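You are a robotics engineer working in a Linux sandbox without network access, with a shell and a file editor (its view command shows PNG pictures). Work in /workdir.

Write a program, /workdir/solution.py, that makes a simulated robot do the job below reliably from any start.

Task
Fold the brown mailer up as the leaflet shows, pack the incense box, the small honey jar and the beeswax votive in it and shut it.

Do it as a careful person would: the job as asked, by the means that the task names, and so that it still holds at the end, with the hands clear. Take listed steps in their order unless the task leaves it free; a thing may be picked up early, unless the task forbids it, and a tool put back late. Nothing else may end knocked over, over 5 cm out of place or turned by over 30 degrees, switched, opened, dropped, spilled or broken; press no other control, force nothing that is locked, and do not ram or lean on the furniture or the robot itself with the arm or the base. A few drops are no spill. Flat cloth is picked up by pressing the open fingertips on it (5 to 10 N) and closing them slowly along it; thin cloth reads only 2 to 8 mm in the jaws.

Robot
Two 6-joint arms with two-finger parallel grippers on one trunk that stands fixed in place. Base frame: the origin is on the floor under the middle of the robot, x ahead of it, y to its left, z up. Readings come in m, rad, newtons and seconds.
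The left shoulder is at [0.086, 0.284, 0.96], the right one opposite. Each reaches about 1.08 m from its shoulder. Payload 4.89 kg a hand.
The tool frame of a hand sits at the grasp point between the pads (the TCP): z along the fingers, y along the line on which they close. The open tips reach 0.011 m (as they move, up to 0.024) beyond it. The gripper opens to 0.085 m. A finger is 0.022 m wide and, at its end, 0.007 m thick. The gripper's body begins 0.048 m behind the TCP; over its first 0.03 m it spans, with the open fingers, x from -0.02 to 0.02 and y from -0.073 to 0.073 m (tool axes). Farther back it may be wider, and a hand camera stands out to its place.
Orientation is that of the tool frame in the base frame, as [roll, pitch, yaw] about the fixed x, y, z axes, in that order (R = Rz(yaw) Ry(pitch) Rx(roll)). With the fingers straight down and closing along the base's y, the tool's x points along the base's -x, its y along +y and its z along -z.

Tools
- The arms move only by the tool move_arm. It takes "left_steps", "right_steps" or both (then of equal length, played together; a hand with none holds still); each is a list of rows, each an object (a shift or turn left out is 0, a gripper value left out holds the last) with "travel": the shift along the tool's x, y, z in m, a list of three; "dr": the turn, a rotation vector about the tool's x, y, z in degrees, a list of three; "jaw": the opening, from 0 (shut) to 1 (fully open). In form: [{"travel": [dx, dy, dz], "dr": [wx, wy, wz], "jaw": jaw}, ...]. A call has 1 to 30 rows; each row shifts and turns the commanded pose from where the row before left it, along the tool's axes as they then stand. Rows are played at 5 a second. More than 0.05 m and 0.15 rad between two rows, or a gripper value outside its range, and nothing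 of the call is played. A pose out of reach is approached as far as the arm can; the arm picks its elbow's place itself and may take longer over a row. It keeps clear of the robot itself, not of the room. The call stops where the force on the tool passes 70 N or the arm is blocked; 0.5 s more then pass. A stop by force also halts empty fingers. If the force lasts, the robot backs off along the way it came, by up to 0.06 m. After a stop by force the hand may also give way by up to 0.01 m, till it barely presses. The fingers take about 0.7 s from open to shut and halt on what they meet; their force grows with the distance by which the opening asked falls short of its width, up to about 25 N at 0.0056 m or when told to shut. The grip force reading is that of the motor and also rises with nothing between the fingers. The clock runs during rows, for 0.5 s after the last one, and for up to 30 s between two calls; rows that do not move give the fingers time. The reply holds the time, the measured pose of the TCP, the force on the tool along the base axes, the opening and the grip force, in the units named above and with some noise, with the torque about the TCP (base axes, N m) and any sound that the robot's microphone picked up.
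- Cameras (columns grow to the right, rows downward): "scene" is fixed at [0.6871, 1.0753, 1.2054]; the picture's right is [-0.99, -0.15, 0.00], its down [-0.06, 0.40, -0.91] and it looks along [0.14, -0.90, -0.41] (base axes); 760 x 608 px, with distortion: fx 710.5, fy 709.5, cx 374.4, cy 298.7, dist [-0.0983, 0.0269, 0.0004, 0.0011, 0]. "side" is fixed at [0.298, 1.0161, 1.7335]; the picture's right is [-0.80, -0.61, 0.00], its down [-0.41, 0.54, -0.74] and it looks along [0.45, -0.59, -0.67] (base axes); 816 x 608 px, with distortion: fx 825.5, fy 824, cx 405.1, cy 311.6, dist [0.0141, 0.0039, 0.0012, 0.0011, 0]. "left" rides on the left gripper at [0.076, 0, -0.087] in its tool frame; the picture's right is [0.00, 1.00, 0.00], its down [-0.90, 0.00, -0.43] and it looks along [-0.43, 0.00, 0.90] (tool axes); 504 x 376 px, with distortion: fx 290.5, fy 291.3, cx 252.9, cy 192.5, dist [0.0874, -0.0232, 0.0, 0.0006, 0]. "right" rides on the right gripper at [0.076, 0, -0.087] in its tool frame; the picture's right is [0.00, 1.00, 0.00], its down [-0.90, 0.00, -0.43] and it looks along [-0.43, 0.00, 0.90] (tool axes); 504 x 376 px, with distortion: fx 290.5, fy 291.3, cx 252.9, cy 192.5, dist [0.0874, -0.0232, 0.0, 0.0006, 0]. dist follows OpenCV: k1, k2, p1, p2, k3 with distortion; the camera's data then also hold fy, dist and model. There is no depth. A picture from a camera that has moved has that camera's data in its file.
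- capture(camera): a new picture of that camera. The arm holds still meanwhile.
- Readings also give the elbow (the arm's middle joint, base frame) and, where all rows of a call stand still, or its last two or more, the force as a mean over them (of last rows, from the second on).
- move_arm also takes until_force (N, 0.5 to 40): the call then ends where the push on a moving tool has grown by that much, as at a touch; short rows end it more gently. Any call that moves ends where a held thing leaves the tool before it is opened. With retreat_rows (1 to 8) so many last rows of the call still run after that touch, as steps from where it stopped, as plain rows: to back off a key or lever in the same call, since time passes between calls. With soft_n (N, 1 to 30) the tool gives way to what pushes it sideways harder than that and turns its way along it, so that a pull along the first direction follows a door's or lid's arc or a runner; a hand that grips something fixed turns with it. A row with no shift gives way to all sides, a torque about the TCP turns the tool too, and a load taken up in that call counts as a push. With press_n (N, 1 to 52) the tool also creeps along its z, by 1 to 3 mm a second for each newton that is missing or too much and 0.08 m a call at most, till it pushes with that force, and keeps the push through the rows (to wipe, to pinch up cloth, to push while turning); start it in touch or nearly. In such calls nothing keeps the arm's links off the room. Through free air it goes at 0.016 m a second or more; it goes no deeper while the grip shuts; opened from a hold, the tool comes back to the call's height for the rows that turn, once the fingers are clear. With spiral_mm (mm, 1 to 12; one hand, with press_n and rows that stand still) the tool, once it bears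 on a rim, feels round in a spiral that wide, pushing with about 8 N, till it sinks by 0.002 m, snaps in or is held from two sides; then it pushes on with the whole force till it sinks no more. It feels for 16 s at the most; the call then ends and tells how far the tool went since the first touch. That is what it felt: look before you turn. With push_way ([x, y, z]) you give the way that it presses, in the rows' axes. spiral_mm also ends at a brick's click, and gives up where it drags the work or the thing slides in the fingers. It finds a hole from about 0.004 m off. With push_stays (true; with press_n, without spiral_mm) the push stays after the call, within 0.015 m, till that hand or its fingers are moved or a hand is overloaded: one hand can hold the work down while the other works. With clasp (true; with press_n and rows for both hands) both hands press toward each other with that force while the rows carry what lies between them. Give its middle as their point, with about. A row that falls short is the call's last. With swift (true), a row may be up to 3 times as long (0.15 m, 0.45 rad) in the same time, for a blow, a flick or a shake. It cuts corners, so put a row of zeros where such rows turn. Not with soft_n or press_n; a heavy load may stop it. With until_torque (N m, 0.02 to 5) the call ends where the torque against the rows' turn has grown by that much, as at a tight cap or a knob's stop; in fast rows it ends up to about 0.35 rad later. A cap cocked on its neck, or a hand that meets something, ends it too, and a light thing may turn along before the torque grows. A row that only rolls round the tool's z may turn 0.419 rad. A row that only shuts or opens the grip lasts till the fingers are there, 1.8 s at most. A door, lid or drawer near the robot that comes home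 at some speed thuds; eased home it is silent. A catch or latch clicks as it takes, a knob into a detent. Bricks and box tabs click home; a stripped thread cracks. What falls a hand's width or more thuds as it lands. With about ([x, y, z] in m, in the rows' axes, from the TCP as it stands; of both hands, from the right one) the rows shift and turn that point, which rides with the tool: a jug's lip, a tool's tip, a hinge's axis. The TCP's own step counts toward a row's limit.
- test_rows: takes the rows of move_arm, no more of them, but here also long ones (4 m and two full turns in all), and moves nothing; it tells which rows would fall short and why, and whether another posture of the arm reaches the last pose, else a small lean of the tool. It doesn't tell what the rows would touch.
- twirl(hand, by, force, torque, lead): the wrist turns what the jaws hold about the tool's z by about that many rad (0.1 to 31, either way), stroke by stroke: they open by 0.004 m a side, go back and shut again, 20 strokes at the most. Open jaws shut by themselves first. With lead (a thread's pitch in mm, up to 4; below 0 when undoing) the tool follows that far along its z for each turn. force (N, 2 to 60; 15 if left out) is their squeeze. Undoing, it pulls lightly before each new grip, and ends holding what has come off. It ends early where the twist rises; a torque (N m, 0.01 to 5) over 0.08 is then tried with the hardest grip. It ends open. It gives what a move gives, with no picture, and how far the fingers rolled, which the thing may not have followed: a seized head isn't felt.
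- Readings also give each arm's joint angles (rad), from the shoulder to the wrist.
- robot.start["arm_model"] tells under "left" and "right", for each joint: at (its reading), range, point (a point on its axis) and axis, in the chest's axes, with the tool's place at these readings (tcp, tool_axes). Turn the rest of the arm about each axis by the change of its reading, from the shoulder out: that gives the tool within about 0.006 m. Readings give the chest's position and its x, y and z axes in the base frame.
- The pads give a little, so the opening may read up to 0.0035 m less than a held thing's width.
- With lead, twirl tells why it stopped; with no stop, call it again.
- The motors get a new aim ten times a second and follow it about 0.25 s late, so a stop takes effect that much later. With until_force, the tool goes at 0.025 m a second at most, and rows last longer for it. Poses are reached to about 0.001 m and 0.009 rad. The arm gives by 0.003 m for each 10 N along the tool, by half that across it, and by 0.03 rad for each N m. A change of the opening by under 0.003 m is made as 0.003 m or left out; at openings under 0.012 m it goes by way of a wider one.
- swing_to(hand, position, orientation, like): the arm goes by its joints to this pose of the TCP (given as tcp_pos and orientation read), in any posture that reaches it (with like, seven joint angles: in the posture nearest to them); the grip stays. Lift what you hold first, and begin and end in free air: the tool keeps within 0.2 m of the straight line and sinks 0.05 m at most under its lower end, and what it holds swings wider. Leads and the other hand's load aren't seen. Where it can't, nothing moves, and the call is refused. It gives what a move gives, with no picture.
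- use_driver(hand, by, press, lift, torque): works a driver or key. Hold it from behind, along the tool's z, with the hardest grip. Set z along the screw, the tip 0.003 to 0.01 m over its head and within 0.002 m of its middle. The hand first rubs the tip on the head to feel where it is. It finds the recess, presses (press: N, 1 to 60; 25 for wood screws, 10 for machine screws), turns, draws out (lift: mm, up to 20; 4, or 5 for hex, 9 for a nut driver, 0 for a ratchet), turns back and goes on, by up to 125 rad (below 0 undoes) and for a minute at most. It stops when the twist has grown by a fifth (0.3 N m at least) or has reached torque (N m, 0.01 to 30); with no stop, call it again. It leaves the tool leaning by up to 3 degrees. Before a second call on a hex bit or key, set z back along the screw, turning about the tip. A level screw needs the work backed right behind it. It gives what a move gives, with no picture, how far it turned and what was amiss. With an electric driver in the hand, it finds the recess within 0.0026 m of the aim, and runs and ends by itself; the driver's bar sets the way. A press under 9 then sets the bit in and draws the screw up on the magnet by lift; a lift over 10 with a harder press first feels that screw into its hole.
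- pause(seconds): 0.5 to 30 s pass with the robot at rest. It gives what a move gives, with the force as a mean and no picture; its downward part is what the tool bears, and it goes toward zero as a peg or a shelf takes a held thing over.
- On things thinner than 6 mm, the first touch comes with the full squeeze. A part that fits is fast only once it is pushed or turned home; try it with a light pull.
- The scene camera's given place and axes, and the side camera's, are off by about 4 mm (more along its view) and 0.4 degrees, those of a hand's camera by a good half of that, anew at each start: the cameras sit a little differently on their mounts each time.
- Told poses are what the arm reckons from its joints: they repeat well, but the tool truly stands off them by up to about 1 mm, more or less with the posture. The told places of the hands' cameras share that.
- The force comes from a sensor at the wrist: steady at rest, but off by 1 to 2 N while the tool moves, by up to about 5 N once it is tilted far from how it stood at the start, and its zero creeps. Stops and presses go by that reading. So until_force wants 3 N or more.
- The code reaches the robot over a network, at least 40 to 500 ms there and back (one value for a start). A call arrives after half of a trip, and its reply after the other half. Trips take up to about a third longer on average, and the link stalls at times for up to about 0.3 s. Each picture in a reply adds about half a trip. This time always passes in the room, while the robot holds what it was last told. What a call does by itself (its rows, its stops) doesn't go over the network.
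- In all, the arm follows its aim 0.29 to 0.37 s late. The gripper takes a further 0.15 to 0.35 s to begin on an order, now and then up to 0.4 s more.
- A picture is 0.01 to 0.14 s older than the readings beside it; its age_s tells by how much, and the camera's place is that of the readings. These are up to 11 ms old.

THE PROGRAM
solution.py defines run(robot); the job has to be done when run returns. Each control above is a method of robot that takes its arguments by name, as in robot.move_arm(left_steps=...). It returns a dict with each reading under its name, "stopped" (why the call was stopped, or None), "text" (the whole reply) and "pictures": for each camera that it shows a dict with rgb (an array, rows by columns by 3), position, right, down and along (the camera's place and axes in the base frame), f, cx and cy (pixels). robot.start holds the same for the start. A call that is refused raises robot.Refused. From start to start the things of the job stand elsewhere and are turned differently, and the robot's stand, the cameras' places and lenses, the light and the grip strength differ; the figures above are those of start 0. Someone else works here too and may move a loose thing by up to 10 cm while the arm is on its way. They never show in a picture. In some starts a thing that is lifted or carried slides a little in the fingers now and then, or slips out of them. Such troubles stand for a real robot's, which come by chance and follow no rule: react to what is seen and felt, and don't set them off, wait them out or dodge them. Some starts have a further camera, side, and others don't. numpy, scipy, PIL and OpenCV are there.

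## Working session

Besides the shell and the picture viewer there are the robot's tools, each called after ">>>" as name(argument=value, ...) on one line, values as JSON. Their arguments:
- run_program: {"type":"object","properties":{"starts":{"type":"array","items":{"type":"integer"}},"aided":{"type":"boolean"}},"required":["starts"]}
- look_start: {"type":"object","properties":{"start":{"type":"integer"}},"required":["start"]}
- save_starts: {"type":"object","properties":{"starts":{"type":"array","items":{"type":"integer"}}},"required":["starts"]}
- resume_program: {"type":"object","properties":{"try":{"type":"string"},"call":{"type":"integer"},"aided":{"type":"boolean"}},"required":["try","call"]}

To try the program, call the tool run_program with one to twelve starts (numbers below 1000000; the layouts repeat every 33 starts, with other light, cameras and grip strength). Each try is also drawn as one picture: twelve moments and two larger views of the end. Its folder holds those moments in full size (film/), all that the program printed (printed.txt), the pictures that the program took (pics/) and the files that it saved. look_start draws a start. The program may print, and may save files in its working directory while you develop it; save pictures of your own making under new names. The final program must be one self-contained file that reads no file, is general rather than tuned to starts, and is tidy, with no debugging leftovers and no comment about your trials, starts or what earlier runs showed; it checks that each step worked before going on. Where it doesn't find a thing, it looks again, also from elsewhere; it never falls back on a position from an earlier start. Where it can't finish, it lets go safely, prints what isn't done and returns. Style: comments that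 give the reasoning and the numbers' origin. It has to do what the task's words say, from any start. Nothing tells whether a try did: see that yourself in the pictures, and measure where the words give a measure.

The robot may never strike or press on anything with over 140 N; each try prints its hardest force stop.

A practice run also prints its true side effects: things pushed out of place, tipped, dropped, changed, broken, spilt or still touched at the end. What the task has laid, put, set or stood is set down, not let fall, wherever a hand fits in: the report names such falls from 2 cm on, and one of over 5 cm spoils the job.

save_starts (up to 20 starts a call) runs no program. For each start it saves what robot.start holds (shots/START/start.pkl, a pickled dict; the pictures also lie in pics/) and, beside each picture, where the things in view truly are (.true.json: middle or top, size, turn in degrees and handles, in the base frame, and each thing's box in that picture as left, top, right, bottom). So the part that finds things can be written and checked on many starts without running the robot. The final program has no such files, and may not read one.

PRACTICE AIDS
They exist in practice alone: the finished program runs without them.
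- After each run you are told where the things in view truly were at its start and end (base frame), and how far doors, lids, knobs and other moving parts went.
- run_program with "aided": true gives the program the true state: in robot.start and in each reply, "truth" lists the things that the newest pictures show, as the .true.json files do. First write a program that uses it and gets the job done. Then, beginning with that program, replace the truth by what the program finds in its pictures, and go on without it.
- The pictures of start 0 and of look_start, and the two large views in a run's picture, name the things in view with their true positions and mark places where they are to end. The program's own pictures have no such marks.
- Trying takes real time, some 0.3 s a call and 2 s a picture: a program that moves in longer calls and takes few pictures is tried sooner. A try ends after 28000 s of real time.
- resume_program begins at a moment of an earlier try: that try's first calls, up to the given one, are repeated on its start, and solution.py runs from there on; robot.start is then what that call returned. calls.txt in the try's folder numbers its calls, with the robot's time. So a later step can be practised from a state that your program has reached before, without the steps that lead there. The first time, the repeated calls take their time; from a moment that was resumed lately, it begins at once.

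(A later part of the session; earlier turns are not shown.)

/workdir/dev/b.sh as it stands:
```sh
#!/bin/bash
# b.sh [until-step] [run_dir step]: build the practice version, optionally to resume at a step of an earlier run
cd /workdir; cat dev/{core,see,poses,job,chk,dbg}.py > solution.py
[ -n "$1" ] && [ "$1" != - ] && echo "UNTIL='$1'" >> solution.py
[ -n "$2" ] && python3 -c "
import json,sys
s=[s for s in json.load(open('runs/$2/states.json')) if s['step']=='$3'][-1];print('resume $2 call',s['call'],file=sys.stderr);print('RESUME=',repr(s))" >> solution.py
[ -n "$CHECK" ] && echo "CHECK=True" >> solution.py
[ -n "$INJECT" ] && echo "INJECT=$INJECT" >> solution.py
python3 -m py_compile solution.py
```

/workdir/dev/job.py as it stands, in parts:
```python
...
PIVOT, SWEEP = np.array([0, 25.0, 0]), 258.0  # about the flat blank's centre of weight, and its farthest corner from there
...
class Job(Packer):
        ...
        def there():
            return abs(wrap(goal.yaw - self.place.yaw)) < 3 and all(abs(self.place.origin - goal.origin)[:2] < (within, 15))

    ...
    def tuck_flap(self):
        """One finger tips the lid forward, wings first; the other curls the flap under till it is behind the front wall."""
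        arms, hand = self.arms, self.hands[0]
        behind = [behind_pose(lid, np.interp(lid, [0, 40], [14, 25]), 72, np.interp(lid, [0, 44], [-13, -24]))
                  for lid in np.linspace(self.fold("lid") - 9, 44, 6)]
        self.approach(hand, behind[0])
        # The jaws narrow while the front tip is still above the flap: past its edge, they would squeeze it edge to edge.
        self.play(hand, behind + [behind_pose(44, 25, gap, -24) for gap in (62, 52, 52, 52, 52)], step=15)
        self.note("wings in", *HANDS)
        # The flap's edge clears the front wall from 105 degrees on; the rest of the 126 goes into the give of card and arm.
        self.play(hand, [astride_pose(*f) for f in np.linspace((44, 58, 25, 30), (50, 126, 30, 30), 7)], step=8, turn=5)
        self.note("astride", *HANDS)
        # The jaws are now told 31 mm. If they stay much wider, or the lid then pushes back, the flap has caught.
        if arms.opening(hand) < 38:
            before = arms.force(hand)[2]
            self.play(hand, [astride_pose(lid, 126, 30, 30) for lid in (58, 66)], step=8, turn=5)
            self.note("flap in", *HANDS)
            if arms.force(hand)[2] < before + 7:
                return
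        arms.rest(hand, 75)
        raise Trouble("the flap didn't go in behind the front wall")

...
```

```bash
cd /workdir && sed -n 225,420p dev/job.py
```

```text
# ---------------------------------------------------------------- handling the goods
PIVOT, SWEEP = np.array([0, 25.0, 0]), 258.0  # about the flat blank's centre of weight, and its farthest corner from there
# How far onto the table the pivot lies. While the blank is turned, as near as it safely can, so that its corners sweep
# little of the table; after that, so that the tuck flap hangs over the edge by 70 mm.
TURNING_DEPTH, LAID_DEPTH = 130.0, 175.0
SQUEEZE = 5.0  # the jaws are asked for this much less than a width: about 15 N, half of what dents the incense box
PACKING_LEAN = 10.0  # toward the robot, which keeps the hand's body off the upright lid
# The tray as blocks (middle, half size): the double side walls, the front wall, and the back wall with lid and wings.
TRAY = [((-100, 0, 0), (5.5, 54, 65)), ((100, 0, 0), (5.5, 54, 65)),
        ((0, -HALF_WIDTH, 0), (105, 2, 63)), ((0, HALF_WIDTH, 0), (148, 4, 222))]
# A way to take a thing: the heading toward which the hand leans, by how much, and the opening with which it comes down.
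Grasp = namedtuple("Grasp", "hand toward lean width gap")


class Packer(Bench):
    def foot(self, name):
        return np.array([self.goods[name]["x"], self.goods[name]["y"], self.table + CARD * self.in_tray(name)])

    def in_tray(self, name):
        x, y, _ = self.place.local([self.goods[name]["x"], self.goods[name]["y"], 0])
        return bool(self.locked) and abs(x) < HALF_LENGTH and abs(y) < HALF_WIDTH

    def clearance(self, points, but):
        """How near each point is to the tray, and to the goods but that one."""
        blocks = [(Place(*self.foot(name), self.goods[name]["yaw"]), 0, (*np.max(good.outline, 0), good.height))
                  for name, good in GOODS.items() if name != but]
        blocks += [(self.place, middle, half) for middle, half in TRAY if self.lid_is_up]
        return np.min([np.linalg.norm(np.maximum(abs(place.local(points) - middle) - half, 0), axis=-1)
                       for place, middle, half in blocks], 0)

    def find_again(self, name):
        """Look for one of the goods about the mailer, then all over the table."""
        self.look()
        for tried, _ in enumerate(chain([self.views], self.surveys())):
            # At the last, the others' places are in doubt as well.
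            found = self.goods_in_view(self.goods if tried < 3 else {}).get(name)
            # A poor likeness is believed only near the way from where the thing was to the tray: it is moved by
            # 100 mm at most, or has slipped on that way.
            way = [self.foot(name), self.place.origin]
            if found and (found["merit"] > 0.45 or distance_to_path([found["x"], found["y"]], way) < 130):
                self.goods[name] = found
                self.note(f"refound {name} {found['merit']:.2f}")
                return
        raise Trouble(f"the {name} is lost from sight")

    # ------------------------------------------------------------ taking and carrying
    def plan_grasp(self, name, hand, packing=False):
        """The best way for that hand to take a thing, or None; to pack, only one lean and width will do."""
        foot, yaw, width = self.foot(name), self.goods[name]["yaw"], GOODS[name].width
        ways = [(toward, width) for toward in range(0, 360, 10)]
        if name == INCENSE:
            ways = [(yaw, width), (yaw + 180, width)]
            ways += [] if packing else [(yaw + 90, INCENSE_LENGTH), (yaw - 90, INCENSE_LENGTH)]
        if self.in_tray(name):
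            # The hand fits into the tray only with its knuckles about along it.
            ways = [way for way in ways if abs(wrap(way[0] - self.place.yaw + 90)) < 35]
        options = []
        for (toward, width), lean, spare in product(ways, [PACKING_LEAN] if packing else [10, 20, 30, 38], (28, 9)):
            p, R = grasp_pose(name, foot, toward, lean, width)
            # It has to reach a little lower, the lift, and the spot for the close look.
            if not all(reachable(hand, p + d, R) for d in (-Z * 5, R[:, 2] * 8 + Z * 55, R[:, 2] * -80 + Z * 20)):
                continue
            gap, (_, _, elbow, _, _, roll) = min(width + spare, OPEN), joints_for(hand, p, R)
            stages = [(gap, back) for back in (80, 45, 20, 0)] + [((gap + width) / 2, 0), (width, 0)]
            outline = np.vstack([hand_outline(g) @ R.T + p - R[:, 2] * back for g, back in stages])
            clear = self.clearance(outline, name).min()
            if clear > 1 and abs(roll) < 2.6:
                # Best is an upright hand with 18 mm of room, the wrist mid-range, the elbow bent and the jaws well open.
                cost = (lean / 12 + max(18 - clear, 0) / 4 + abs(roll) + max(0.8 - elbow, 0) * 4
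                        + (width == INCENSE_LENGTH) * 1.5 + (spare < 20) * 3)
                options.append((cost, Grasp(hand, wrap(toward), lean, width, gap)))
        return min(options)[1] if options else None

    def grasp(self, name, plan):
        """Look at the thing from close by and take it; False if it isn't where the plan had it."""
        arms, (hand, toward, lean, width, gap), was = self.arms, plan, self.goods[name]
        p, R = grasp_pose(name, self.foot(name), toward, lean, width)
        self.aside(other(hand))
        self.travel({hand: (p - R[:, 2] * 80 + Z * 20, R, gap if self.in_tray(name) else OPEN)})
        # From here the front wall hides part of what is in the tray, which has just been seen from above anyway.
        if not self.in_tray(name):
            near = [np.arange(-150, 151, 3) + was[k] for k in "xy"]
            now = find_goods(self.glance(hand), self.mailer, self.goods, *near).get(name)
            if now is None:
                raise Trouble(f"the {name} isn't where it was")
            self.goods[name], turned = now, wrap(2 * (now["yaw"] - was["yaw"])) / 2 * (name == INCENSE)
            self.note(f"close look at {name} {now['merit']:.2f}")
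            # Within the first sighting's error the plan's room still holds; beyond it, the thing has been moved.
            if apart(now, was) > 9 or abs(turned) > 8:
                return False
            p, R = grasp_pose(name, self.foot(name), toward + turned, lean, width)
        # The last 55 mm go by feel, as the thing may have been moved under a finger meanwhile.
        arms.move({hand: [(p - R[:, 2] * back, R, gap) for back in (70, 55, 55)]})
        if arms.go(hand, p, step=5, until_force=6):
            arms.rest(hand, width - SQUEEZE)
            self.note(f"gripped {name}", hand)
            if arms.holds(hand, width):
                return True
            arms.rest(hand, gap)
        raise Trouble(f"the {name} didn't come between the fingers")

    def carry(self, name, plan, way, toward):
        """Take the held thing's foot through the points of `way`, stand it on the last and let go."""
        arms, hand = self.arms, plan.hand
        p, R = grasp_pose(name, way[-1], toward, plan.lean, plan.width)
        start, R0 = arms.goal[hand]
        path = [(start + way[0] - self.foot(name), R0), *((p + point - way[-1], R) for point in way[1:-1])]
        try:
            arms.move({hand: path}, step=30, carrying=True)
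            if not arms.holds(hand, plan.width):
                raise Slip(f"the {name} left the fingers")
            # It may have slid down in the fingers, by less than their 15 mm of hold, so it is set down by feel.
            if arms.go(hand, p + Z * 12, step=5, until_force=6, carrying=True):
                arms.go(hand, p - Z * 8, step=1.5, until_force=3, carrying=True)
            self.note(f"set {name} {arms.pose(hand)[0][2] - p[2]:.1f}", hand)
            if arms.pose(hand)[0][2] > p[2] + 14:
                raise Trouble(f"the {name} met something on the way down")
            self.goods[name].update(x=way[-1][0], y=way[-1][1], yaw=toward + 90 * (plan.width == INCENSE_LENGTH))
        except Slip:
            self.note("slip")
            raise
        except Trouble:
            # Still held, it goes back the way it came and is stood where it was.
            reached = np.argmin([np.linalg.norm(point - arms.pose(hand)[0]) for point, _ in path])
            with suppress(Trouble):
                arms.move({hand: path[reached::-1]}, step=30)
            arms.go(hand, np.r_[arms.goal[hand][0][:2], start[2] - 8], step=2.5, until_force=4)
            raise
        finally:
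            # There is little room in the tray, so the jaws open just enough.
            arms.rest(hand, plan.width + 7)
            self.note("released", hand)
            self.lift(hand, by=50)

    def carrying_height(self, name, way):
        """A thing that slips should have little way to fall, so it stays low unless the hand has to pass another."""
        crowded = any(distance_to_path(self.foot(n), way) < 115 and not self.in_tray(n) for n in GOODS if n != name)
        return Z * (14 + crowded * GOODS[JAR].height)

    def slide(self, name, to):
        """Draw a thing that can't be gripped where it stands by the fingertips on its top; False if there is no way to."""
        by = to - self.foot(name)
        # Drawn by a point ahead of its middle, the long box trails instead of spinning.
        top = self.foot(name) + Z * GOODS[name].height + unit(by) * (15 if name == INCENSE else 0)
        options = []
        for hand, toward, lean in product(HANDS, range(0, 360, 15), (10, 30, 48)):
            R = leaning(heading(toward), lean)
            way = [touching(top + by * k, R, -Z) for k in (0, 0.5, 1)]
            if all(reachable(hand, p + Z * up, R) for p in way for up in (-8, 10)):
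                outline = [hand_outline(0) @ R.T + p + Z * up for p in way for up in (0, 30, 60)]
                clear = self.clearance(outline, name).min()
                if clear > 2 and abs(joints_for(hand, way[0], R)[5]) < 2.6:
                    cost = lean / 12 + max(18 - clear, 0) / 4 + (hand != self.hand_for(top)) * 9
                    options.append((cost, hand, toward, lean))
        if not options:
            return False
        _, hand, toward, lean = min(options)
        R = leaning(heading(toward), lean)
        self.note(f"slide {name} {min(options)} by {by}")
        self.aside(*HANDS)
        self.drag({hand: [(top, R), (top + by, R)]}, 6)
        self.find_again(name)
        return True

    # ------------------------------------------------------------ making room
    def parking_spots(self, name, keep_off):
        """Bare spots of table, nearest first, from which the thing can be packed; keep_off(points) rules others out."""
        views, radius = self.views if len(self.views) == 4 else next(self.surveys()), radius_of(name)
        spots = grid(np.arange(self.edge + 70, 1000, 15), np.arange(-750, 750, 15), self.table).reshape(-1, 3)
        # The fingers need 22 mm beside it, and the knuckles 55 from the other goods.
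        ring = np.array([heading(t) * r for t in range(0, 360, 30) for r in (radius / 2, radius + 22)])
        bare = carve(views, spots[:, None] + ring, lambda v: ~v.table).mean(1) < -0.9
        spots = spots[bare & ~keep_off(spots) & (self.clearance(spots, name) > radius + 55)]
        spots = spots[np.argsort(np.linalg.norm(spots - self.foot(name), axis=1) + 0.5 * spots[:, 0])]
        return [spot for spot in spots
                if reachable(self.hand_for(spot), *grasp_pose(name, spot + [25, 0, 60], 180, PACKING_LEAN, 45))]

    def park(self, name, keep_off):
        """One go at bringing the thing to a free spot: carried if it can be, else slid up to 90 mm toward one."""
        foot, spots = self.foot(name), self.parking_spots(name, keep_off)
        plans = {h: self.plan_grasp(name, h) for h in HANDS}
        for spot in spots:
            if plan := plans[self.hand_for(spot)]:
                # The incense box is left end on to the robot, ready to pack, whichever way it is held.
                toward = 90 * SIGN[plan.hand] if plan.width == INCENSE_LENGTH else 180
                low = self.carrying_height(name, [foot, spot])
                passing = self.clearance(np.linspace(foot, spot, 30) + low, name)
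                if (reachable(plan.hand, *grasp_pose(name, spot + Z * 55, toward, plan.lean, plan.width))
                        and passing.min() > min(passing[0] - 3, 60 - low[2])):
                    self.note(f"park {name} {plan} at {spot}")
                    if self.grasp(name, plan):
                        self.carry(name, plan, [self.foot(name) + low, spot + low, spot], toward)
                    return
        for spot in spots:
            to = foot + unit(spot - foot) * min(np.linalg.norm(spot - foot), 90)
```

```bash
cd /workdir && sed -n 420,625p dev/job.py
```

```text
            to = foot + unit(spot - foot) * min(np.linalg.norm(spot - foot), 90)
            passing = self.clearance(np.linspace(foot, to, 10), name)
            if passing.min() > min(passing[0] - 3, radius_of(name) + 5) and self.slide(name, to):
                return
        raise Trouble(f"the {name} can't be brought to a free spot")

    def swept(self, points, radius):
        """Which points the blank comes nearer to than that, as it slides to the lane and is turned and worked there."""
        lane = [(self.edge + TURNING_DEPTH - 30, self.lane), (self.edge + LAID_DEPTH, self.lane)]
        near = distance_to_path(points, lane) < SWEEP + radius
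        if self.lid_is_up:
            return near
        outline = corners_of(mailer_shape(self.mailer))[::3, :2]
        by = np.array([self.edge + TURNING_DEPTH, self.lane]) - self.place.at(PIVOT)[:2]
        return near | (distance_to_path(np.asarray(points)[..., None, :2] - outline, [(0, 0), by]).min(-1) < radius)

    def clear_room(self):
        """Move aside those goods that stand, or have been put meanwhile, where the blank and the hands have to go."""
        for name, seen in self.goods_in_view(self.goods).items():
            if seen["merit"] > 0.5 and 15 < apart(seen, self.goods[name]) < 130:
                self.note(f"retry: {name} moved")
                self.goods[name] = seen
        for _ in range(12):
            names = [n for n in GOODS if self.swept(self.foot(n), radius_of(n) + 12)]
            if not names:
                return
            # The nearest goes first, as the hand leans over it to reach the others. The new spot has a wider margin.
            name = min(names, key=lambda n: self.goods[n]["x"])
            if not self.attempt(self.park, name, lambda spots: self.swept(spots, radius_of(name) + 30)):
                self.find_again(name)
        raise Trouble(f"the goods couldn't be moved out of the way: {self.trouble}")

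    # ------------------------------------------------------------ packing
    def slot(self, name):
        """Where in the tray the thing is to stand: staggered, so that the fingers fit beside those that are there."""
        x = {n: self.place.local(self.foot(n))[0] for n in GOODS}
        # The tray is filled toward the votive's side, so that this last one isn't carried over the others.
        side = np.copysign(1, -x[INCENSE] if self.in_tray(INCENSE) else x[VOTIVE])
        slots = {INCENSE: (-62, 4), JAR: (0, 20), VOTIVE: (45, -15)}
        if self.in_tray(JAR) and side * x[JAR] > 36:
            # Slipped into the votive's end, the jar is too near the wall to grip again, so the two change places.
            slots.update({JAR: (62, 0), VOTIVE: (0, 20)})
        return np.array([side * slots[name][0], slots[name][1], CARD])

    def stowed(self, name):
        """Whether the thing stands in the tray clear of where the wings and the flap go down, the long box across it."""
        x, y, _ = self.place.local(corners_of(good_shape(name)(self.goods[name]))).T
        return self.in_tray(name) and abs(x).max() < WING_HINGE - CARD and y.min() > 7 - HALF_WIDTH and np.ptp(x) < 56

    def packed(self, name):
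        """Whether the thing is stowed and leaves room for the fingers that bring the next; none comes after the votive."""
        here, slot = self.place.local(self.foot(name)), self.slot(name)
        roomy = abs(here[0]) > abs(slot[0]) - 6 if slot[0] else np.linalg.norm(here - slot) < 10
        return self.stowed(name) and (roomy or name == VOTIVE)

    def push_to_end(self, hand, here, x):
        """The knuckles don't fit beside the end wall, so shut fingers push a thing the rest of the way there."""
        R, y = leaning(-Y, PACKING_LEAN), np.clip(here[1], -20, 20)
        # The fingers touch it when 31 mm from its middle. They come down 8 mm farther off and push 12 mm above the table.
        way = ((here[0], 39, 60), (here[0], 39, 12), (x, 31, 12), (x, 38, 12), (x, 38, 70))
        poses = self.place.path([(np.array([middle - np.sign(x) * behind, y, z]) - R[:, 2] * tip_reach(0), R, 0.0)
                                 for middle, behind, z in way])
        self.aside(other(hand))
        self.travel({hand: poses[0]})
        self.arms.move({hand: poses[1:3]}, step=6, until_force=6)
        self.note("pushed", hand)
        self.arms.move({hand: poses[3:]}, step=15)
        self.look()

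    def pack(self, name):
        """One go at bringing the thing to its slot."""
        place, inside, hand = self.place, self.in_tray(name), self.hand_for(self.foot(name))
        here, slot = place.local(self.foot(name)), self.slot(name)
        if self.stowed(name) and slot[0]:
            return self.push_to_end(hand, here, slot[0])
        plan = self.plan_grasp(name, hand, packing=True)
        if inside and not plan:
            raise Trouble(f"the {name} can't be gripped where it lies in the tray")
        if not plan or not inside and abs(here[0]) < 200:
            # Too far off, or too near the tray for the hand to pass the wing: it is first stood where it is easy to take.
            self.park(name, lambda spots: abs(spots[:, 1] - self.lane) < 260)
        elif self.grasp(name, plan):
            self.note(f"pack {name} {plan}")
            # The flat box is held so low that the knuckles are inside the tray, which they fit only near its middle.
            foot, slot = self.foot(name), place.at([np.clip(slot[0], -25, 25), *slot[1:]] if name == INCENSE else slot)
            if inside:
                way = [foot + Z * 14, slot + Z * 14, slot]
            else:
                # The hand passes the upright lid's wing on its outside, rises there and crosses the side wall.
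                wide, over = self.side_of(hand) * 245, Z * (WALL + 20)
                way = [foot, place.at([wide, here[1], 0]) if abs(here[0]) < 245 else foot, place.at([wide, 0, 0])]
                way = [*(np.array(way) + self.carrying_height(name, way)), way[-1] + Z * CARD + over, slot + over, slot]
            self.carry(name, plan, way, place.yaw - 90)
            self.find_again(name)

    def pack_all(self):
        """Go on till the latest look shows all three in their slots."""
        for _ in range(20):
            self.goods.update({name: seen for name, seen in self.goods_in_view(self.goods).items() if self.in_tray(name)})
            name = next((n for n in GOODS if not self.packed(n)), None)
            if name is None:
                return
            if not self.attempt(self.pack, name):
                self.find_again(name)
        raise Trouble(f"the {name} couldn't be packed: {self.trouble}")


# ---------------------------------------------------------------- folding
# How far onto the table the base's middle lies once the front faces the robot. For folding, so that a finger gets under
# the front wall and under the side walls' front edges; for packing and shutting, so that the box stands well on it.
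FOLDING_DEPTH, PACKING_DEPTH = 25.0, 102.0


class Job(Packer):
    def lay_lid_forward(self):
        """Bring the flat blank to the lane and turn its lid out over the table's edge."""
        def way():
            start, turn = self.place.at(PIVOT + Z * CARD), wrap(90 - self.mailer["yaw"])
            depth = LAID_DEPTH if abs(turn) < 50 else TURNING_DEPTH
            return start, np.array([self.edge + depth, self.lane, start[2]]), turn

        def near(x, y, yaw):
            start, to, turn = way()
            return all(abs(np.r_[(to - start)[:2], turn]) < (x, y, yaw))

        # At 14 N the fingertips' rubber holds the card better than the table does. They still creep on it, by a tenth
        # of a straight way and a fifth of a turn, so the strokes are that much longer.
        def bring():
            start, to, _ = way()
            hand = self.hand_for(start) if abs(start[1] - self.lane) > 45 else self.hands[0]
            felt = self.drag({hand: [(start, DOWN), (start + (to - start) * 1.12, DOWN)]}, 14)
            self.mailer.update(x=self.mailer["x"] + to[0] - start[0], y=self.mailer["y"] + to[1] - start[1], z=felt - CARD)

        def swivel():
            self.clear_room()
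            if not near(80, 60, 360):
                return bring()
            # Both hands, 120 mm either side of the pivot; in a stroke of over 70 degrees one would meet the other's arm.
            start, to, turn = way()
            stroke = np.clip(turn * 1.25, -70, 70)
            steps = [(start + (to - start) * k, rot(Z, stroke * (k - 0.5)))
                     for k in np.linspace(0, 1, 2 + int(abs(stroke) / 5))]
            self.drag({h: [(middle + R @ Y * SIGN[h] * 120, R @ DOWN) for middle, R in steps] for h in HANDS}, 14)
            yaw = self.mailer["yaw"] + stroke / 1.3
            self.mailer.update(zip("xy", to - rot(Z, yaw) @ PIVOT), yaw=yaw)

        self.until(lambda: near(70, 45, 360), bring, tries=5)
        self.until(lambda: self.cameras["left"].mount.any(), self.calibrate)
        self.until(lambda: near(7, 15, 3), swivel, tries=12)

    def move_by_flap(self, depth, within):
        """Take the upright tuck flap from above and slide the mailer till its front faces the robot, at that depth."""
        arms, hand, goal = self.arms, self.hands[0], Place(self.edge + depth, self.lane, self.table, -90)
        misses = []

        def there():
            return abs(wrap(goal.yaw - self.place.yaw)) < 3 and all(abs(self.place.origin - goal.origin)[:2] < (within, 15))

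        def flap(state):
            R, t = panel_frames(state)["tuck flap"]
            return R @ [0, HALF_WIDTH + WALL + LID + 34, 0] + t

        def slide():
            place, turn = self.place, wrap(goal.yaw - self.place.yaw)
            # The creases give before the base follows, so what is missing near the goal is added to the flap's way.
            if np.linalg.norm(goal.origin - place.origin) < 30:
                misses.append(goal.origin - place.origin)
            after = {**self.mailer, "x": goal.origin[0], "y": self.lane, "yaw": goal.yaw}
            if not self.locked:
                after["back wall"] = 88.0
            start, end = place.at(flap(self.mailer)), goal.at(flap(after)) + sum(misses)
            # Of the two ways to hold the flap, and both ways round for a half turn, the one that rolls the wrist least.
            paths = [[(start + (end - start) * k, rot(Z, place.yaw + t * k + roll) @ DOWN)
                      for k in np.linspace(0, 1, 2 + int(abs(t) / 15))]
                     for roll in (0, 180) for t in (turn, turn - np.sign(turn) * 360) if abs(t) < 200]
            paths = [path for path in paths if all(reachable(hand, *pose) for pose in path)]
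            if not paths:
                raise Trouble("the tuck flap is out of reach")
            path = min(paths, key=lambda path: max(abs(joints_for(hand, *pose)[5]) for pose in path))
            self.aside(other(hand))
            self.travel({hand: (*path[0], OPEN)})
            self.pinch(hand)
            arms.move({hand: path}, step=20)
            arms.move({hand: [(*path[-1], gap) for gap in (20, 60, 60)]})
            self.mailer = after

        if not there():
            self.until(there, slide, tries=5)

    def stroke(self, hand, end, there, back, arrive=True):
        """Come up along the fingers, sweep through the knots `there`, dwell, ease off through `back` and draw away."""
        arms = self.arms
        there, back = (self.place.path(sweep(end, knots)) for knots in (there, [there[-1], *back]))
        before, after = ((p - R[:, 2] * 20, R, 0.0) for p, R, _ in (there[0], back[-1]))
        if arrive:
            self.travel({hand: (before[0] - X * 10, *before[1:])}, 100)
        arms.move({hand: [before, *there]}, step=25)
        # The wall's ears meet the blank before it is over, and the arm gives: it is told lower till it gets there.
        for _ in range(6):
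            if (short := arms.pose(hand)[0][2] - there[-1][0][2]) < 0.7 or arms.force(hand)[2] > 45:
                break
            arms.shift(hand, -Z * min(short + 1, 4))
        arms.rest(hand)
        self.note("bent", *HANDS)
        arms.move({hand: [*back, after]}, step=30)
```

```bash
cd /workdir && python3 - <<'E'
p='dev/job.py';s=open(p).read()
a="PIVOT, SWEEP = np.array([0, 25.0, 0]), 258.0  # about the flat blank's centre of weight, and its farthest corner from there\n"
b="# The point of the base about which the flat blank is turned, and how far the blank's corners reach from there.\nPIVOT, SWEEP = np.array([0, 25.0, 0]), 258.0\n"
assert a in s; s=s.replace(a,b)
a="The jaws are now told 31 mm."; assert a in s; s=s.replace(a,"The jaws are now told 30 mm.")
open(p,'w').write(s)
E
cat dev/core.py; dev/b.sh -
```

```text
"""Folds the flat mailer into a box, packs the incense box, the honey jar and the votive into it and shuts it.

Three things about the card shape the method:
- Flat card can't be pinched off a bare table. So the blank is slid about by fingertips pressed on it, and each panel
  is hung over the table's near edge, where a finger can get under it.
- A crease keeps only about 0.55 of the angle that it was bent to. So whatever has to stand at 90 degrees by itself is
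  bent to about 165, while the other hand holds the mailer down.
- Nothing stays quite where it is put. So after each step both hand cameras look, a jointed model of the mailer is
  fitted to its outlines, and the step is repeated from the new fit until the folds and places are as they should be.

Lengths are in mm, angles in degrees and forces in N, except in what goes to and comes from the robot. A hand's pose is
(place of the TCP, tool axes as columns, opening); without an opening the jaws stay as they are.
"""
import re
from collections import namedtuple
from contextlib import suppress
from copy import copy
from functools import cache
from itertools import chain, product

import cv2
import numpy as np
from scipy.spatial.transform import Rotation as Rot

HANDS = ("left", "right")
SIGN = {"left": 1, "right": -1}  # of y on that arm's side
X, Y, Z = np.eye(3)


class Trouble(Exception):
    """Something went wrong that drawing back, looking and trying again may mend."""


class Slip(Trouble):
    """What a hand carried has left it."""


# ---------------------------------------------------------------- geometry
def other(hand):
    return HANDS[hand == "left"]


def unit(v):
    v = np.asarray(v, float)
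    return v / np.linalg.norm(v)


def wrap(degrees):
    return (degrees + 180.0) % 360.0 - 180.0


def sind(degrees):
    return np.sin(np.radians(degrees))


def cosd(degrees):
    return np.cos(np.radians(degrees))


def heading(degrees):
    return np.array([cosd(degrees), sind(degrees), 0.0])


def rot(axis, degrees):
    return Rot.from_rotvec(unit(axis) * np.radians(degrees)).as_matrix()


def aim(z, y):
    """Tool axes with the fingers along z, closing as nearly as may be along y."""
    z = unit(z)
    y = unit(np.asarray(y, float) - z * np.dot(y, z))
    return np.column_stack([np.cross(y, z), y, z])


def grid(xs, ys, z):
    return np.stack(np.meshgrid(xs, ys, [z], indexing="ij"), -1)[:, :, 0]


def distance_to_path(points, path):
    """How far points lie from a chain of straight pieces, seen from above."""
    points, path = np.asarray(points, float)[..., None, :2], np.asarray(path, float)[:, :2]
    along = path[1:] - path[:-1]
    share = (((points - path[:-1]) * along).sum(-1) / ((along ** 2).sum(-1) + 1e-9)).clip(0, 1)
    return np.linalg.norm(points - path[:-1] - share[..., None] * along, axis=-1).min(-1)


# ---------------------------------------------------------------- the arms
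# The links and the left arm's first, upright axis are those of the robot's arm model. So are the joints' ranges (rad),
# less a margin; the elbow and the wrist are also kept from straightening, as the arm can't follow a line there.
UPPER_ARM, FOREARM, WRIST_OFFSET, WRIST_LINK, TOOL_LENGTH = 425.0, 392.0, 134.0, 100.0, 242.0
SHOULDER = np.array([60.0, 420.0, 960.0])
JOINT_LOW = np.array([-2.9, -1.6, 0.25, -1.1, 0.17, -2.98])
JOINT_HIGH = np.array([2.9, 1.9, 2.8, 4.7, 2.9, 2.98])
OPEN = 85.0


def joints_for(hand, p, R):
    """The six joint angles for a pose with the elbow up, or None. The right arm is the left one's mirror image."""
    flip = np.array([1.0, SIGN[hand], 1.0])
    x, z = flip * R[:, 0], flip * R[:, 2]
    wrist = flip * p - z * TOOL_LENGTH - SHOULDER
    radius = np.hypot(wrist[0], wrist[1])
    if radius < WRIST_OFFSET + 20:
        return None
    swing = np.arctan2(wrist[1], wrist[0]) + np.arcsin(WRIST_OFFSET / radius)
    out = np.array([np.cos(swing), np.sin(swing), 0.0])
    across = np.array([-out[1], out[0], 0.0])
    pitch = np.arctan2(-z @ out, -z[2])
    link = out * np.cos(pitch) - Z * np.sin(pitch)
    far, high = (wrist - link * WRIST_LINK) @ out, (wrist - link * WRIST_LINK)[2]
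    c = (far ** 2 + high ** 2 - UPPER_ARM ** 2 - FOREARM ** 2) / (2 * UPPER_ARM * FOREARM)
    if abs(c) > 1:
        return None
    elbow = np.arccos(c)
    shoulder = np.arctan2(far, high) - np.arctan2(FOREARM * np.sin(elbow), UPPER_ARM + FOREARM * c)
    # The fourth joint is wrapped into the full turn that is centred on its range.
    return np.array([-swing, shoulder, elbow, (shoulder + elbow - pitch + 1.335) % (2 * np.pi) - 1.335,
                     np.arccos(np.clip(-z @ across, -1, 1)), np.arctan2(x @ np.cross(z, link), -x @ link)])


def reachable(hand, p, R):
    q = joints_for(hand, p, R)
    return q is not None and bool(np.all((q > JOINT_LOW) & (q < JOINT_HIGH)))


def within_reach(hand, p, R):
    """The place drawn in toward the arm's shoulder, level, as far as it takes for the hand to get there."""
    inward = unit((SHOULDER * [1, SIGN[hand], 1] - p) * [1, 1, 0])
    return next((p + inward * d for d in range(0, 300, 5) if reachable(hand, p + inward * d, R)), p)


def tip_reach(gap):
    """How far the tips stand beyond the TCP: they swing on 57 mm links, from 11 mm when open to 24 mm."""
    return np.sqrt(57.0 ** 2 - (gap / 2 - 6.0) ** 2) - 33.3


def tip_corners(gap):
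    """The corners of both fingertips in the tool frame: 22 mm wide, 7 mm thick at the end and 13 mm from 9 mm back."""
    t = tip_reach(gap)
    return np.array([[sx * x, sy * (gap / 2 + y), t - back] for sx in (-1, 1) for sy in (-1, 1)
                     for x, y, back in ((8.5, 7, 0), (11, 7, 2), (7.5, 13, 9))])


@cache
def hand_outline(gap):
    """Points 7 mm apart along the fingers, knuckles and body, and round the camera, in the tool frame."""
    t, g = tip_reach(gap), gap / 2
    lines = [[(s * 11, g, t), (s * 11, g + 7, t), (s * 8, g + 13, t - 8), (s * 8, g + 13, t - 35),
              (s * 14, g + 30, t - 43), (s * 14, 70, -80), (s * 28, 28, -100), (s * 28, 28, -200)] for s in (-1, 1)]
    lines.append([(-39, 0, -200), (-55, 20, -122), (-55, 20, -85), (66, 16, -84), (99, 16, -84), (99, 16, -116),
                  (39, 0, -200)])
    half = np.vstack([np.linspace(a, b, 2 + int(np.linalg.norm(np.subtract(b, a)) / 7))
                      for line in lines for a, b in zip(line, line[1:])])
    return np.vstack([half, half * [1, -1, 1]])


def touching(point, R, push):
    """The TCP's place at which the shut tips lie over `point`, seen along `push`, and just touch it."""
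    middle = R[:, 2] * tip_reach(0)
    lead = np.max(tip_corners(0) @ R.T @ push) - middle @ push
    return point - middle - push * lead


class Arms:
    """Moves the hands to poses in the base frame. The robot's rows are steps, so the commanded poses are kept here."""

    def __init__(self, robot):
        self.robot = robot
        self.read = dict(robot.start)
        self.goal = {h: self.pose(h) for h in HANDS}
        self.gap = {h: min(OPEN, self.opening(h)) for h in HANDS}
        self.clicks = 0

    def pose(self, hand):
        return (np.array(self.read[hand + "_tcp_pos"]) * 1000,
                Rot.from_euler("xyz", self.read[hand + "_orientation"]).as_matrix())

    def force(self, hand):
        return np.array(self.read[hand + "_contact_force"])

    def opening(self, hand):
        return self.read[hand + "_finger_gap"] * 1000

    def holds(self, hand, width):
        """Whether the jaws bear on something of that width; the pads give by up to 3.5 mm."""
        return abs(self.opening(hand) - width) < 3.5 and self.read[hand + "_gripper_force"] > 2

    def rows(self, paths, step, turn=8.0):
        """Cut equally long lists of poses, {hand: poses}, into poses at most `step` and `turn` apart."""
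        rows = {h: [] for h in paths}
        last = {h: (*self.goal[h], self.gap[h]) for h in paths}
        for poses in zip(*paths.values()):
            legs, count = {}, 1
            for h, pose in zip(paths, poses):
                (p, R, gap), (p0, R0, gap0) = (*pose, None)[:3], last[h]
                spin = Rot.from_matrix(R0.T @ R).as_rotvec()
                legs[h] = (p - p0, spin, 0.0 if gap is None else gap - gap0)
                count = max(count, np.linalg.norm(p - p0) / step, np.degrees(np.linalg.norm(spin)) / turn)
            count = int(np.ceil(count - 1e-6))
            for h, (shift, spin, widen) in legs.items():
                p0, R0, gap0 = last[h]
                rows[h] += [(p0 + shift * k, R0 @ Rot.from_rotvec(spin * k).as_matrix(), gap0 + widen * k)
                            for k in np.arange(1, count + 1) / count]
                last[h] = rows[h][-1]
        return rows

    def _send(self, rows, options):
        """One call of move_arm; gives why it was stopped, or None."""
        steps, goal, gaps = {}, dict(self.goal), dict(self.gap)
        for h, poses in rows.items():
            steps[h + "_steps"] = []
            for p, R, gap in poses:
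                p0, R0 = goal[h]
                row = {"travel": (R0.T @ (p - p0) / 1000).tolist(),
                       "dr": Rot.from_matrix(R0.T @ R).as_rotvec(degrees=True).tolist()}
                if abs(gap - gaps[h]) > 1e-6:
                    row["jaw"], gaps[h] = float(np.clip(gap / OPEN, 0, 1)), gap
                steps[h + "_steps"].append(row)
                goal[h] = (p, R)
        try:
            self.read.update(self.robot.move_arm(**steps, **options))
        except self.robot.Refused as refusal:
            raise Trouble(refusal) from None
        self.goal, self.gap = goal, gaps
        self.clicks += sum(line.count("click") for line in self.read["text"].split("\n") if line.startswith("heard"))
        self.note(self.read["stopped"])
        return self.read["stopped"]

    def move(self, paths, step=40.0, turn=8.0, carrying=False, **options):
        """Play the paths, {hand: poses}; True if they ran to their end, False if until_force ended them.

        A row lasts 0.2 s, so `step` and `turn` set the speed; the robot allows 50 mm, 8.6 degrees and 30 rows a call.
        """
        rows, false_losses = self.rows(paths, step, turn), 0
        # A row that fell short would send all later ones astray, so nothing starts unless every row can be reached.
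        for h, poses in rows.items():
            if not all(reachable(h, p, R) for p, R, _ in poses):
                raise Trouble(f"the way is out of the {h} hand's reach")
        while any(rows.values()):
            stopped = self._send({h: poses[:30] for h, poses in rows.items()}, options)
            if not stopped:
                for h in rows:
                    # The arm gives by up to 0.3 mm a newton; well beyond that, it hasn't followed.
                    off = np.linalg.norm(self.pose(h)[0] - self.goal[h][0])
                    if "out of reach" in self.read["text"] or off > 15 + 0.5 * np.linalg.norm(self.force(h)):
                        self.goal[h] = self.pose(h)
                        raise Trouble(f"the {h} hand ended {off:.0f} mm short")
                rows = {h: poses[30:] for h, poses in rows.items()}
                continue
            # A stop makes the measured pose the commanded one for both hands, so a hand that pressed has let up.
            holding = {h: (*self.goal[h], self.gap[h]) for h in HANDS if h not in rows}
            self.goal = {h: self.pose(h) for h in HANDS}
            if "as much as was asked" in stopped:
                return False
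            if "left the tool" not in stopped or false_losses > 5:
                raise Trouble(stopped)
            if carrying:
                raise Slip(stopped)
            # Card that slides off a finger is reported as a lost load too: go on from the row that was cut short.
            false_losses += 1
            row = re.search(r"row (\d+)", stopped)
            done = max(int(row.group(1)) - 1, 0) if row else 30
            rest = {h: poses[min(done, len(poses) - 1):] for h, poses in rows.items()}
            count = max(map(len, rest.values()))
            rows = self.rows({**rest, **{h: [pose] * count for h, pose in holding.items()}}, step, turn)
        return True

    def go(self, hand, p, R=None, gap=None, **options):
        return self.move({hand: [(p, self.goal[hand][1] if R is None else R, gap)]}, **options)

    def shift(self, hand, by, **options):
        return self.go(hand, self.goal[hand][0] + by, **options)

    def rest(self, hand, gap=None, rows=4):
        """Stand still, which gives the jaws time to get to that opening and the force reading time to settle."""
        self.move({hand: [(*self.goal[hand], gap)] * rows})


# ---------------------------------------------------------------- the mailer
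# The mailer's frame has its origin on the table under the base's middle, x along its length, y toward the lid and z up.
# All sizes are measured on the flat blank, from crease to crease; the ears and wings hinge at those values of x.
CARD = 3.0
HALF_LENGTH, HALF_WIDTH, WALL, WALL_TOP, INNER, LID, FLAP = 103.2, 52.6, 61.0, 7.0, 60.0, 101.6, 55.3
EAR_HINGE, WING_HINGE = 99.8, 91.6


def _panels():
    """name: (parent, a point of the crease, its axis, outline), all as the blank lies flat."""
    def mirrored(half):
        return half + [(-x, y) for x, y in reversed(half)]

    back, lid, top = HALF_WIDTH + WALL, HALF_WIDTH + WALL + LID, HALF_LENGTH + WALL
    inner, end = top + WALL_TOP, top + WALL_TOP + INNER
    panels = {
        "base": (None, (0, 0), X, mirrored([(HALF_LENGTH, -HALF_WIDTH), (HALF_LENGTH, HALF_WIDTH)])),
        "front wall": ("base", (0, -HALF_WIDTH), -X,
                       mirrored([(0.1, -103), (7, -106), (10.5, -back), (100.5, -back), (100.5, -HALF_WIDTH)])),
        "back wall": ("base", (0, HALF_WIDTH), X, mirrored([(100.5, HALF_WIDTH), (100.5, back)])),
        "lid": ("back wall", (0, back), X, mirrored([(92.5, back), (92.5, lid)])),
        "tuck flap": ("lid", (0, lid), X, mirrored([(87.5, lid), (87.5, 251), (85.5, 260), (78, 268), (68, lid + FLAP)])),
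    }
    ear = [(EAR_HINGE, 55.3), (145, 55.3), (148.5, 59), (148.5, 96), (124, 110), (EAR_HINGE, 111.5)]
    wing = [(WING_HINGE, 116), (100, 117.5), (110, 121.5), (120, 128), (131, 139.5), (140, 152), (146, 163), (146, 186),
            (141, 194), (WING_HINGE, 211)]
    for side, s in (("left ", -1), ("right ", 1)):
        for part, parent, x, outline in (
                ("front ear", "front wall", EAR_HINGE, [(u, -v) for u, v in ear]),
                ("back ear", "back wall", EAR_HINGE, ear),
                ("lid wing", "lid", WING_HINGE, wing),
                ("outer wall", "base", HALF_LENGTH, [(HALF_LENGTH, -53), (top + 1, -54), (top + 1, 54), (HALF_LENGTH, 53)]),
                ("wall top", side + "outer wall", top, [(top, -50), (inner, -50), (inner, 50), (top, 50)]),
                ("inner wall", side + "wall top", inner, [(inner, -50), (end, -47), (end, 47), (inner, 50)])):
            panels[side + part] = (parent, (s * x, 0), -s * Y, [(s * u, v) for u, v in outline])
    return panels


PANELS = _panels()


def panel_frames(angles):
    """For each panel (R, t): with its creases at those angles, the flat blank's point p lies at R p + t."""
    frames = {}
    for name, (parent, at, axis, _) in PANELS.items():
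        if parent is None:
            frames[name] = (np.eye(3), Z * CARD / 2)
            continue
        R, t = frames[parent]
        fold, at = rot(axis, angles.get(name, 0.0)), np.array([*at, 0.0])
        frames[name] = (R @ fold, t + R @ (at - fold @ at))
    return frames


class Place:
    """Where a thing stands: takes points and poses between its own frame and the base frame."""

    def __init__(self, x, y, z, yaw):
        self.origin, self.yaw, self.R = np.array([x, y, z], float), yaw, rot(Z, yaw)

    @classmethod
    def of(cls, state):
        return cls(state["x"], state["y"], state["z"], state["yaw"])

    def at(self, p):
        return self.origin + np.asarray(p, float) @ self.R.T

    def local(self, p):
        return (np.asarray(p, float) - self.origin) @ self.R

    def path(self, poses):
        return [(self.at(p), self.R @ R, *gap) for p, R, *gap in poses]
```

```bash
cd /workdir && cat dev/dbg.py dev/brief.py dev/last4.py
```

```text
# ---------------------------------------------------------------- practice only
import traceback, pickle
np.set_printoptions(precision=1, suppress=True, linewidth=200)
_LOG = []; _REC = []; KNOWN = {}; TRUE = {}
def log(*a):
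    _LOG.append(' '.join(str(x) for x in a))
    open('log.txt', 'w').write('\n'.join(_LOG) + '\n')
DEBUG = log
def _note(self, stopped):
    extra = [l for l in self.read['text'].split('\n') if not l.startswith(('clock', 'left_', 'right_', 'chest', 'left joints', 'right joints', 'stops so', 'stopped'))]
    if extra: log('   text:', self.read['clock'], extra)
    if stopped and 'as much as was asked' not in stopped: log('   STOP:', self.read['clock'], stopped.replace('; the commanded pose is now the measured one', ''), [f.name for f in traceback.extract_stack()[-6:-2]])
Arms.note = _note
class Counted:
    def __init__(s, r, n=0): s.r = r; s.n = n; s.start = r.start; s.Refused = r.Refused; s.job = None
    def __getattr__(s, k):
        f = getattr(s.r, k)
        def g(**kw):
            s.n += 1; o = f(**kw)
            TRUE.update({t['name'].replace('brown mailer ', ''): t for t in o.get('truth', [])})
            if k == 'capture' and s.job and kw['camera'] in HANDS:
                h = kw['camera']; pic = dict(o['pictures'][h]); pic.pop('rgb'); a = s.job.arms
                if 'truth' in o: a.read['truth'] = o['truth']
                _REC.append((s.n, h, pic, (*a.pose(h), a.opening(h)), dict(TRUE), dict(s.job.mailer), s.job.cameras[h].mount.copy()))
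                pickle.dump(_REC, open('rec.pkl', 'wb'))
            return o
        return g
def things(a): return {t['name'].replace('brown mailer ', ''): t for t in a.read.get('truth', [])}
def short(n): return n.replace('left ', 'L').replace('right ', 'R').replace(' wall', '').replace('lid ', '').replace('front ear', 'fe').replace('back ear', 'be').replace('wall ', '').replace('tuck ', '')
def true_angles(T):
    A = {n: t['now'] for n, t in T.items() if 'now' in t}
    m = T.get('brown mailer')
    if m:
        for n, t in T.items():
            if n.endswith(' ear'):
                w = n.split()[1] + ' wall'; ax = np.array(t['axis']) @ rot(Z, m['yaw'])
                if abs(ax[2]) > 0.05: ax = ax * np.sign(ax[2]); A.setdefault(w, np.degrees(np.arctan2(ax[2], ax[1] * (1 if w[0] == 'b' else -1))))
    return A
_SHOWN = {}
def _jnote(self, tag, *hands):
    a = self.arms; T = things(a); m = TRUE.get('brown mailer'); A = true_angles(T); KNOWN.update(A); M = self.mailer
    s = f"{tag} #{a.robot.n} t={a.read['clock']:.0f} "
    if tag.startswith(('look', 'found', 'calib')):
        s += f"({M['x']:.0f},{M['y']:.0f},{M['yaw']:.0f}) "
        if m: s += f"err({M['x'] - m['centre'][0] * 1000:.1f},{M['y'] - m['centre'][1] * 1000:.1f},{wrap(M['yaw'] - m['yaw']):.1f}) "
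        if not tag.startswith('look'): s += f"z={M['z']:.1f} edge={self.edge:.0f} " + ' '.join(str(c.mount) for c in self.cameras.values())
        s += ' '.join(f"{short(n)}={M[n]:.0f}/{KNOWN.get(n, 0):.0f}" for n in PANELS if n in M and (abs(M[n] - KNOWN.get(n, 0)) > 4 or abs(_SHOWN.get(n, 0) - KNOWN.get(n, 0)) > 3))
        _SHOWN.update(KNOWN)
    else:
        if m and (np.hypot(M['x'] - m['centre'][0] * 1000, M['y'] - m['centre'][1] * 1000) > 2.5 or m['tilt']): s += f"box off({m['centre'][0] * 1000 - M['x']:.0f},{m['centre'][1] * 1000 - M['y']:.0f},{wrap(m['yaw'] - M['yaw']):.0f}) tilt {m['tilt']} "
        s += ' '.join(f"{short(n)}={v:.0f}" for n, v in sorted(A.items()) if abs(v - _SHOWN.get(n, 0)) >= 3)
    for n, t in TRUE.items():
        for g in GOODS:
            if g in n and m:
                c = np.array(t['centre']) * 1000
                if tag.startswith('look') and g in _DROPPED and (t['tilt'] or np.abs(_SHOWN.get(g + 'w', 0) - c).max() > 3):
                    s += f" TRUE {g[:3]} {Place(m['centre'][0] * 1000, m['centre'][1] * 1000, 740, m['yaw']).local(c).round()} yaw {wrap(t['yaw'] - m['yaw']):.0f} tilt {t['tilt']}"; _SHOWN[g + 'w'] = c
                if g in self.goods and (tag.startswith(('found', 'refound', 'slip')) or tag.startswith(f'close look at {g}')):
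                    e = np.array([self.goods[g]['x'], self.goods[g]['y']]) - c[:2]
                    if np.hypot(*e) > 4 or g in tag or t['tilt']: s += f" {g[:3]} err{e} tilt {t['tilt']}"
                if g in self.goods and 'x' in M and self.in_tray(g) and tag.startswith(('refound', 'pushed')):
                    l = Place(m['centre'][0] * 1000, m['centre'][1] * 1000, 740, m['yaw']).local(c).round()
                    if np.abs(_SHOWN.get(g, 0) - l).max() > 2: s += f" {g[:3]} in{l} yaw {wrap(t['yaw'] - m['yaw']):.0f} tilt {t['tilt']}"; _SHOWN[g] = l
    for h in hands: s += f" | {h[0]} F{a.force(h).round().astype(int)} e{(a.pose(h)[0] - a.goal[h][0]).round().astype(int)} g{a.opening(h):.1f}/{a.read[h + '_gripper_force']:.0f}N"
    log(s)
Job.note = _jnote
def _checked_travel(self, *args, _t=Job.travel, **kw):
    a = self.arms; job = self
    def move(paths, **o):
        rows = a.rows(paths, 25, 8); worst = (99,)
        for i in range(len(next(iter(rows.values())))):
            W = {}
            for h in HANDS:
                p, R, g = rows[h][i] if h in rows else (*a.goal[h], a.gap[h])
                tips, rest = coarse(g); A = arm_pts(h, p, R); W[h] = {'h': np.vstack([tips, rest])[::2] @ R.T + p, **({'arm': A[::2]} if A is not None else {})}
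                if h in rows and 1 < i < len(rows[h]) - 1 and 'x' in job.mailer and p[2] < 1010:
                    for k, d in {**card_clear(W[h], job.place, job.mailer, 8), **table_clear(W[h], job.edge or 598, 4)}.items(): worst = min(worst, (round(d), h, i, len(rows[h]), k))
            d = hands_clear(*W.values())
            if d < 25: worst = min(worst, (round(d - 17), 'hands-17', i))
        if worst[0] < 3: log('   CLOSE', worst, [f.name for f in traceback.extract_stack()[-6:-3]])
        del a.move
        return a.move(paths, **o)
    a.move = move
    return _t(self, *args, **kw)
CHECK = False; INJECT = 0; _DROPPED = {}
def _carry(self, name, plan, way, toward, _c=Job.carry):
    a = self.arms; rng = np.random.default_rng(int(a.read['clock'] * 1000))
    if _DROPPED.get(name, 0) < INJECT and len(way) > 3:
        _DROPPED[name] = _DROPPED.get(name, 0) + 1
        def move(paths, **o):
            del a.move
            hand, path = next(iter(paths.items()))
            rows = a.rows({hand: path + [(path[-1][0] - Z * 30, path[-1][1])]}, 15)[hand]
            high = [i for i, r in enumerate(rows) if r[0][2] > self.table + 70]; k = rng.choice(high)
            a.move({hand: rows[k::-2][::-1]}, step=31); p, R, g = rows[k]
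            log(f'   INJECT drop {name} at {self.place.local(p).round()}')
            a.move({hand: [(p, R, a.opening(hand) + 3.5)] * 4 + [(p, R, g)] * 2})
            raise Slip('injected')
        a.move = move
    return _c(self, name, plan, way, toward)
Job.carry = _carry
def save_state(j, name):
    return dict(step=name, call=j.robot.n, mailer=dict(j.mailer), goods={k: dict(v) for k, v in j.goods.items()}, edge=j.edge, lane=j.lane, locked=list(j.locked),
                cams={h: (c.mount.tolist(), c.table_colour.tolist()) for h, c in j.cameras.items()}, gap=dict(j.arms.gap))
def restore(j, st):
    j.mailer, j.goods, j.edge, j.lane = st['mailer'], st['goods'], st['edge'], st['lane']; j.robot.n = st['call']; j.locked = set(st.get('locked', []))
    for h, (m, c) in st['cams'].items(): j.cameras[h].mount, j.cameras[h].table_colour = np.array(m), np.array(c, np.float32)
RESUME = None; UNTIL = None
def run(robot):
    import json
    try:
        r = Counted(robot); j = r.job = Job(r); saved = []
        if CHECK: Job.travel = _checked_travel
        steps = list(zip(['find', 'clear', 'lay', 'back', 'turn', 'front', 'ears1', 'ears2', 'side1', 'side2', 'stand', 'pack', 'left wing', 'right wing', 'flap', 'shut'], [f for _, f in j.steps()], strict=True))
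        if RESUME: restore(j, RESUME); steps = steps[[n for n, _ in steps].index(RESUME['step']):]
        for name, step in steps:
            if 'x' in j.mailer: saved.append(save_state(j, name)); json.dump(saved, open('states.json', 'w'), default=float)
            if name == UNTIL: break
            log(f'=== {name} #{r.n}')
            step()
        log('=== END')
    except Exception:
        log(traceback.format_exc()[-900:])
# brief.py run : one short block per start
import sys,glob,re
for d in sorted(glob.glob(f'/workdir/runs/{sys.argv[1]}_*')):
    L=open(d+'/log.txt').read().split('\n');t='\n'.join(L)
    steps=[l for l in L if l.startswith('===')];print('==',d.split('/')[-1],steps[-1],(re.findall(r't=(\d+)',t) or [''])[-1]+'s')
    step=''
    for l in L:
        if l.startswith('==='):step=l[4:].split(' #')[0]
        if re.search(r'CLOSE|INJECT|TRUE|low look|^slide|slip|retry|leant|Trouble|Mishap|Error|tilt [1-9]\d| fit \d+ 0\.[0-5]|err\[ *-?\d\d|err\[.* -?\d\d',l) or ('STOP' in l and 'left the tool' not in l) or ('text:' in l and 'click' not in l):
            print(f'   [{step}]',re.sub(r' +',' ',l)[:int(sys.argv[2]) if len(sys.argv)>2 else 170])
import cv2,glob,numpy as np,sys
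d=sorted(glob.glob('/workdir/runs/'+sys.argv[1]+'*'))[-1]
fs=sorted(glob.glob(d+'/pics/*.png'))[-4:]
ims=[cv2.resize(cv2.imread(f),(760,570)) for f in fs]
while len(ims)<4: ims.append(ims[0]*0)
cv2.imwrite('/workdir/tmp/a.png',np.vstack([np.hstack(ims[:2]),np.hstack(ims[2:])]));print([f[-14:] for f in fs])
```

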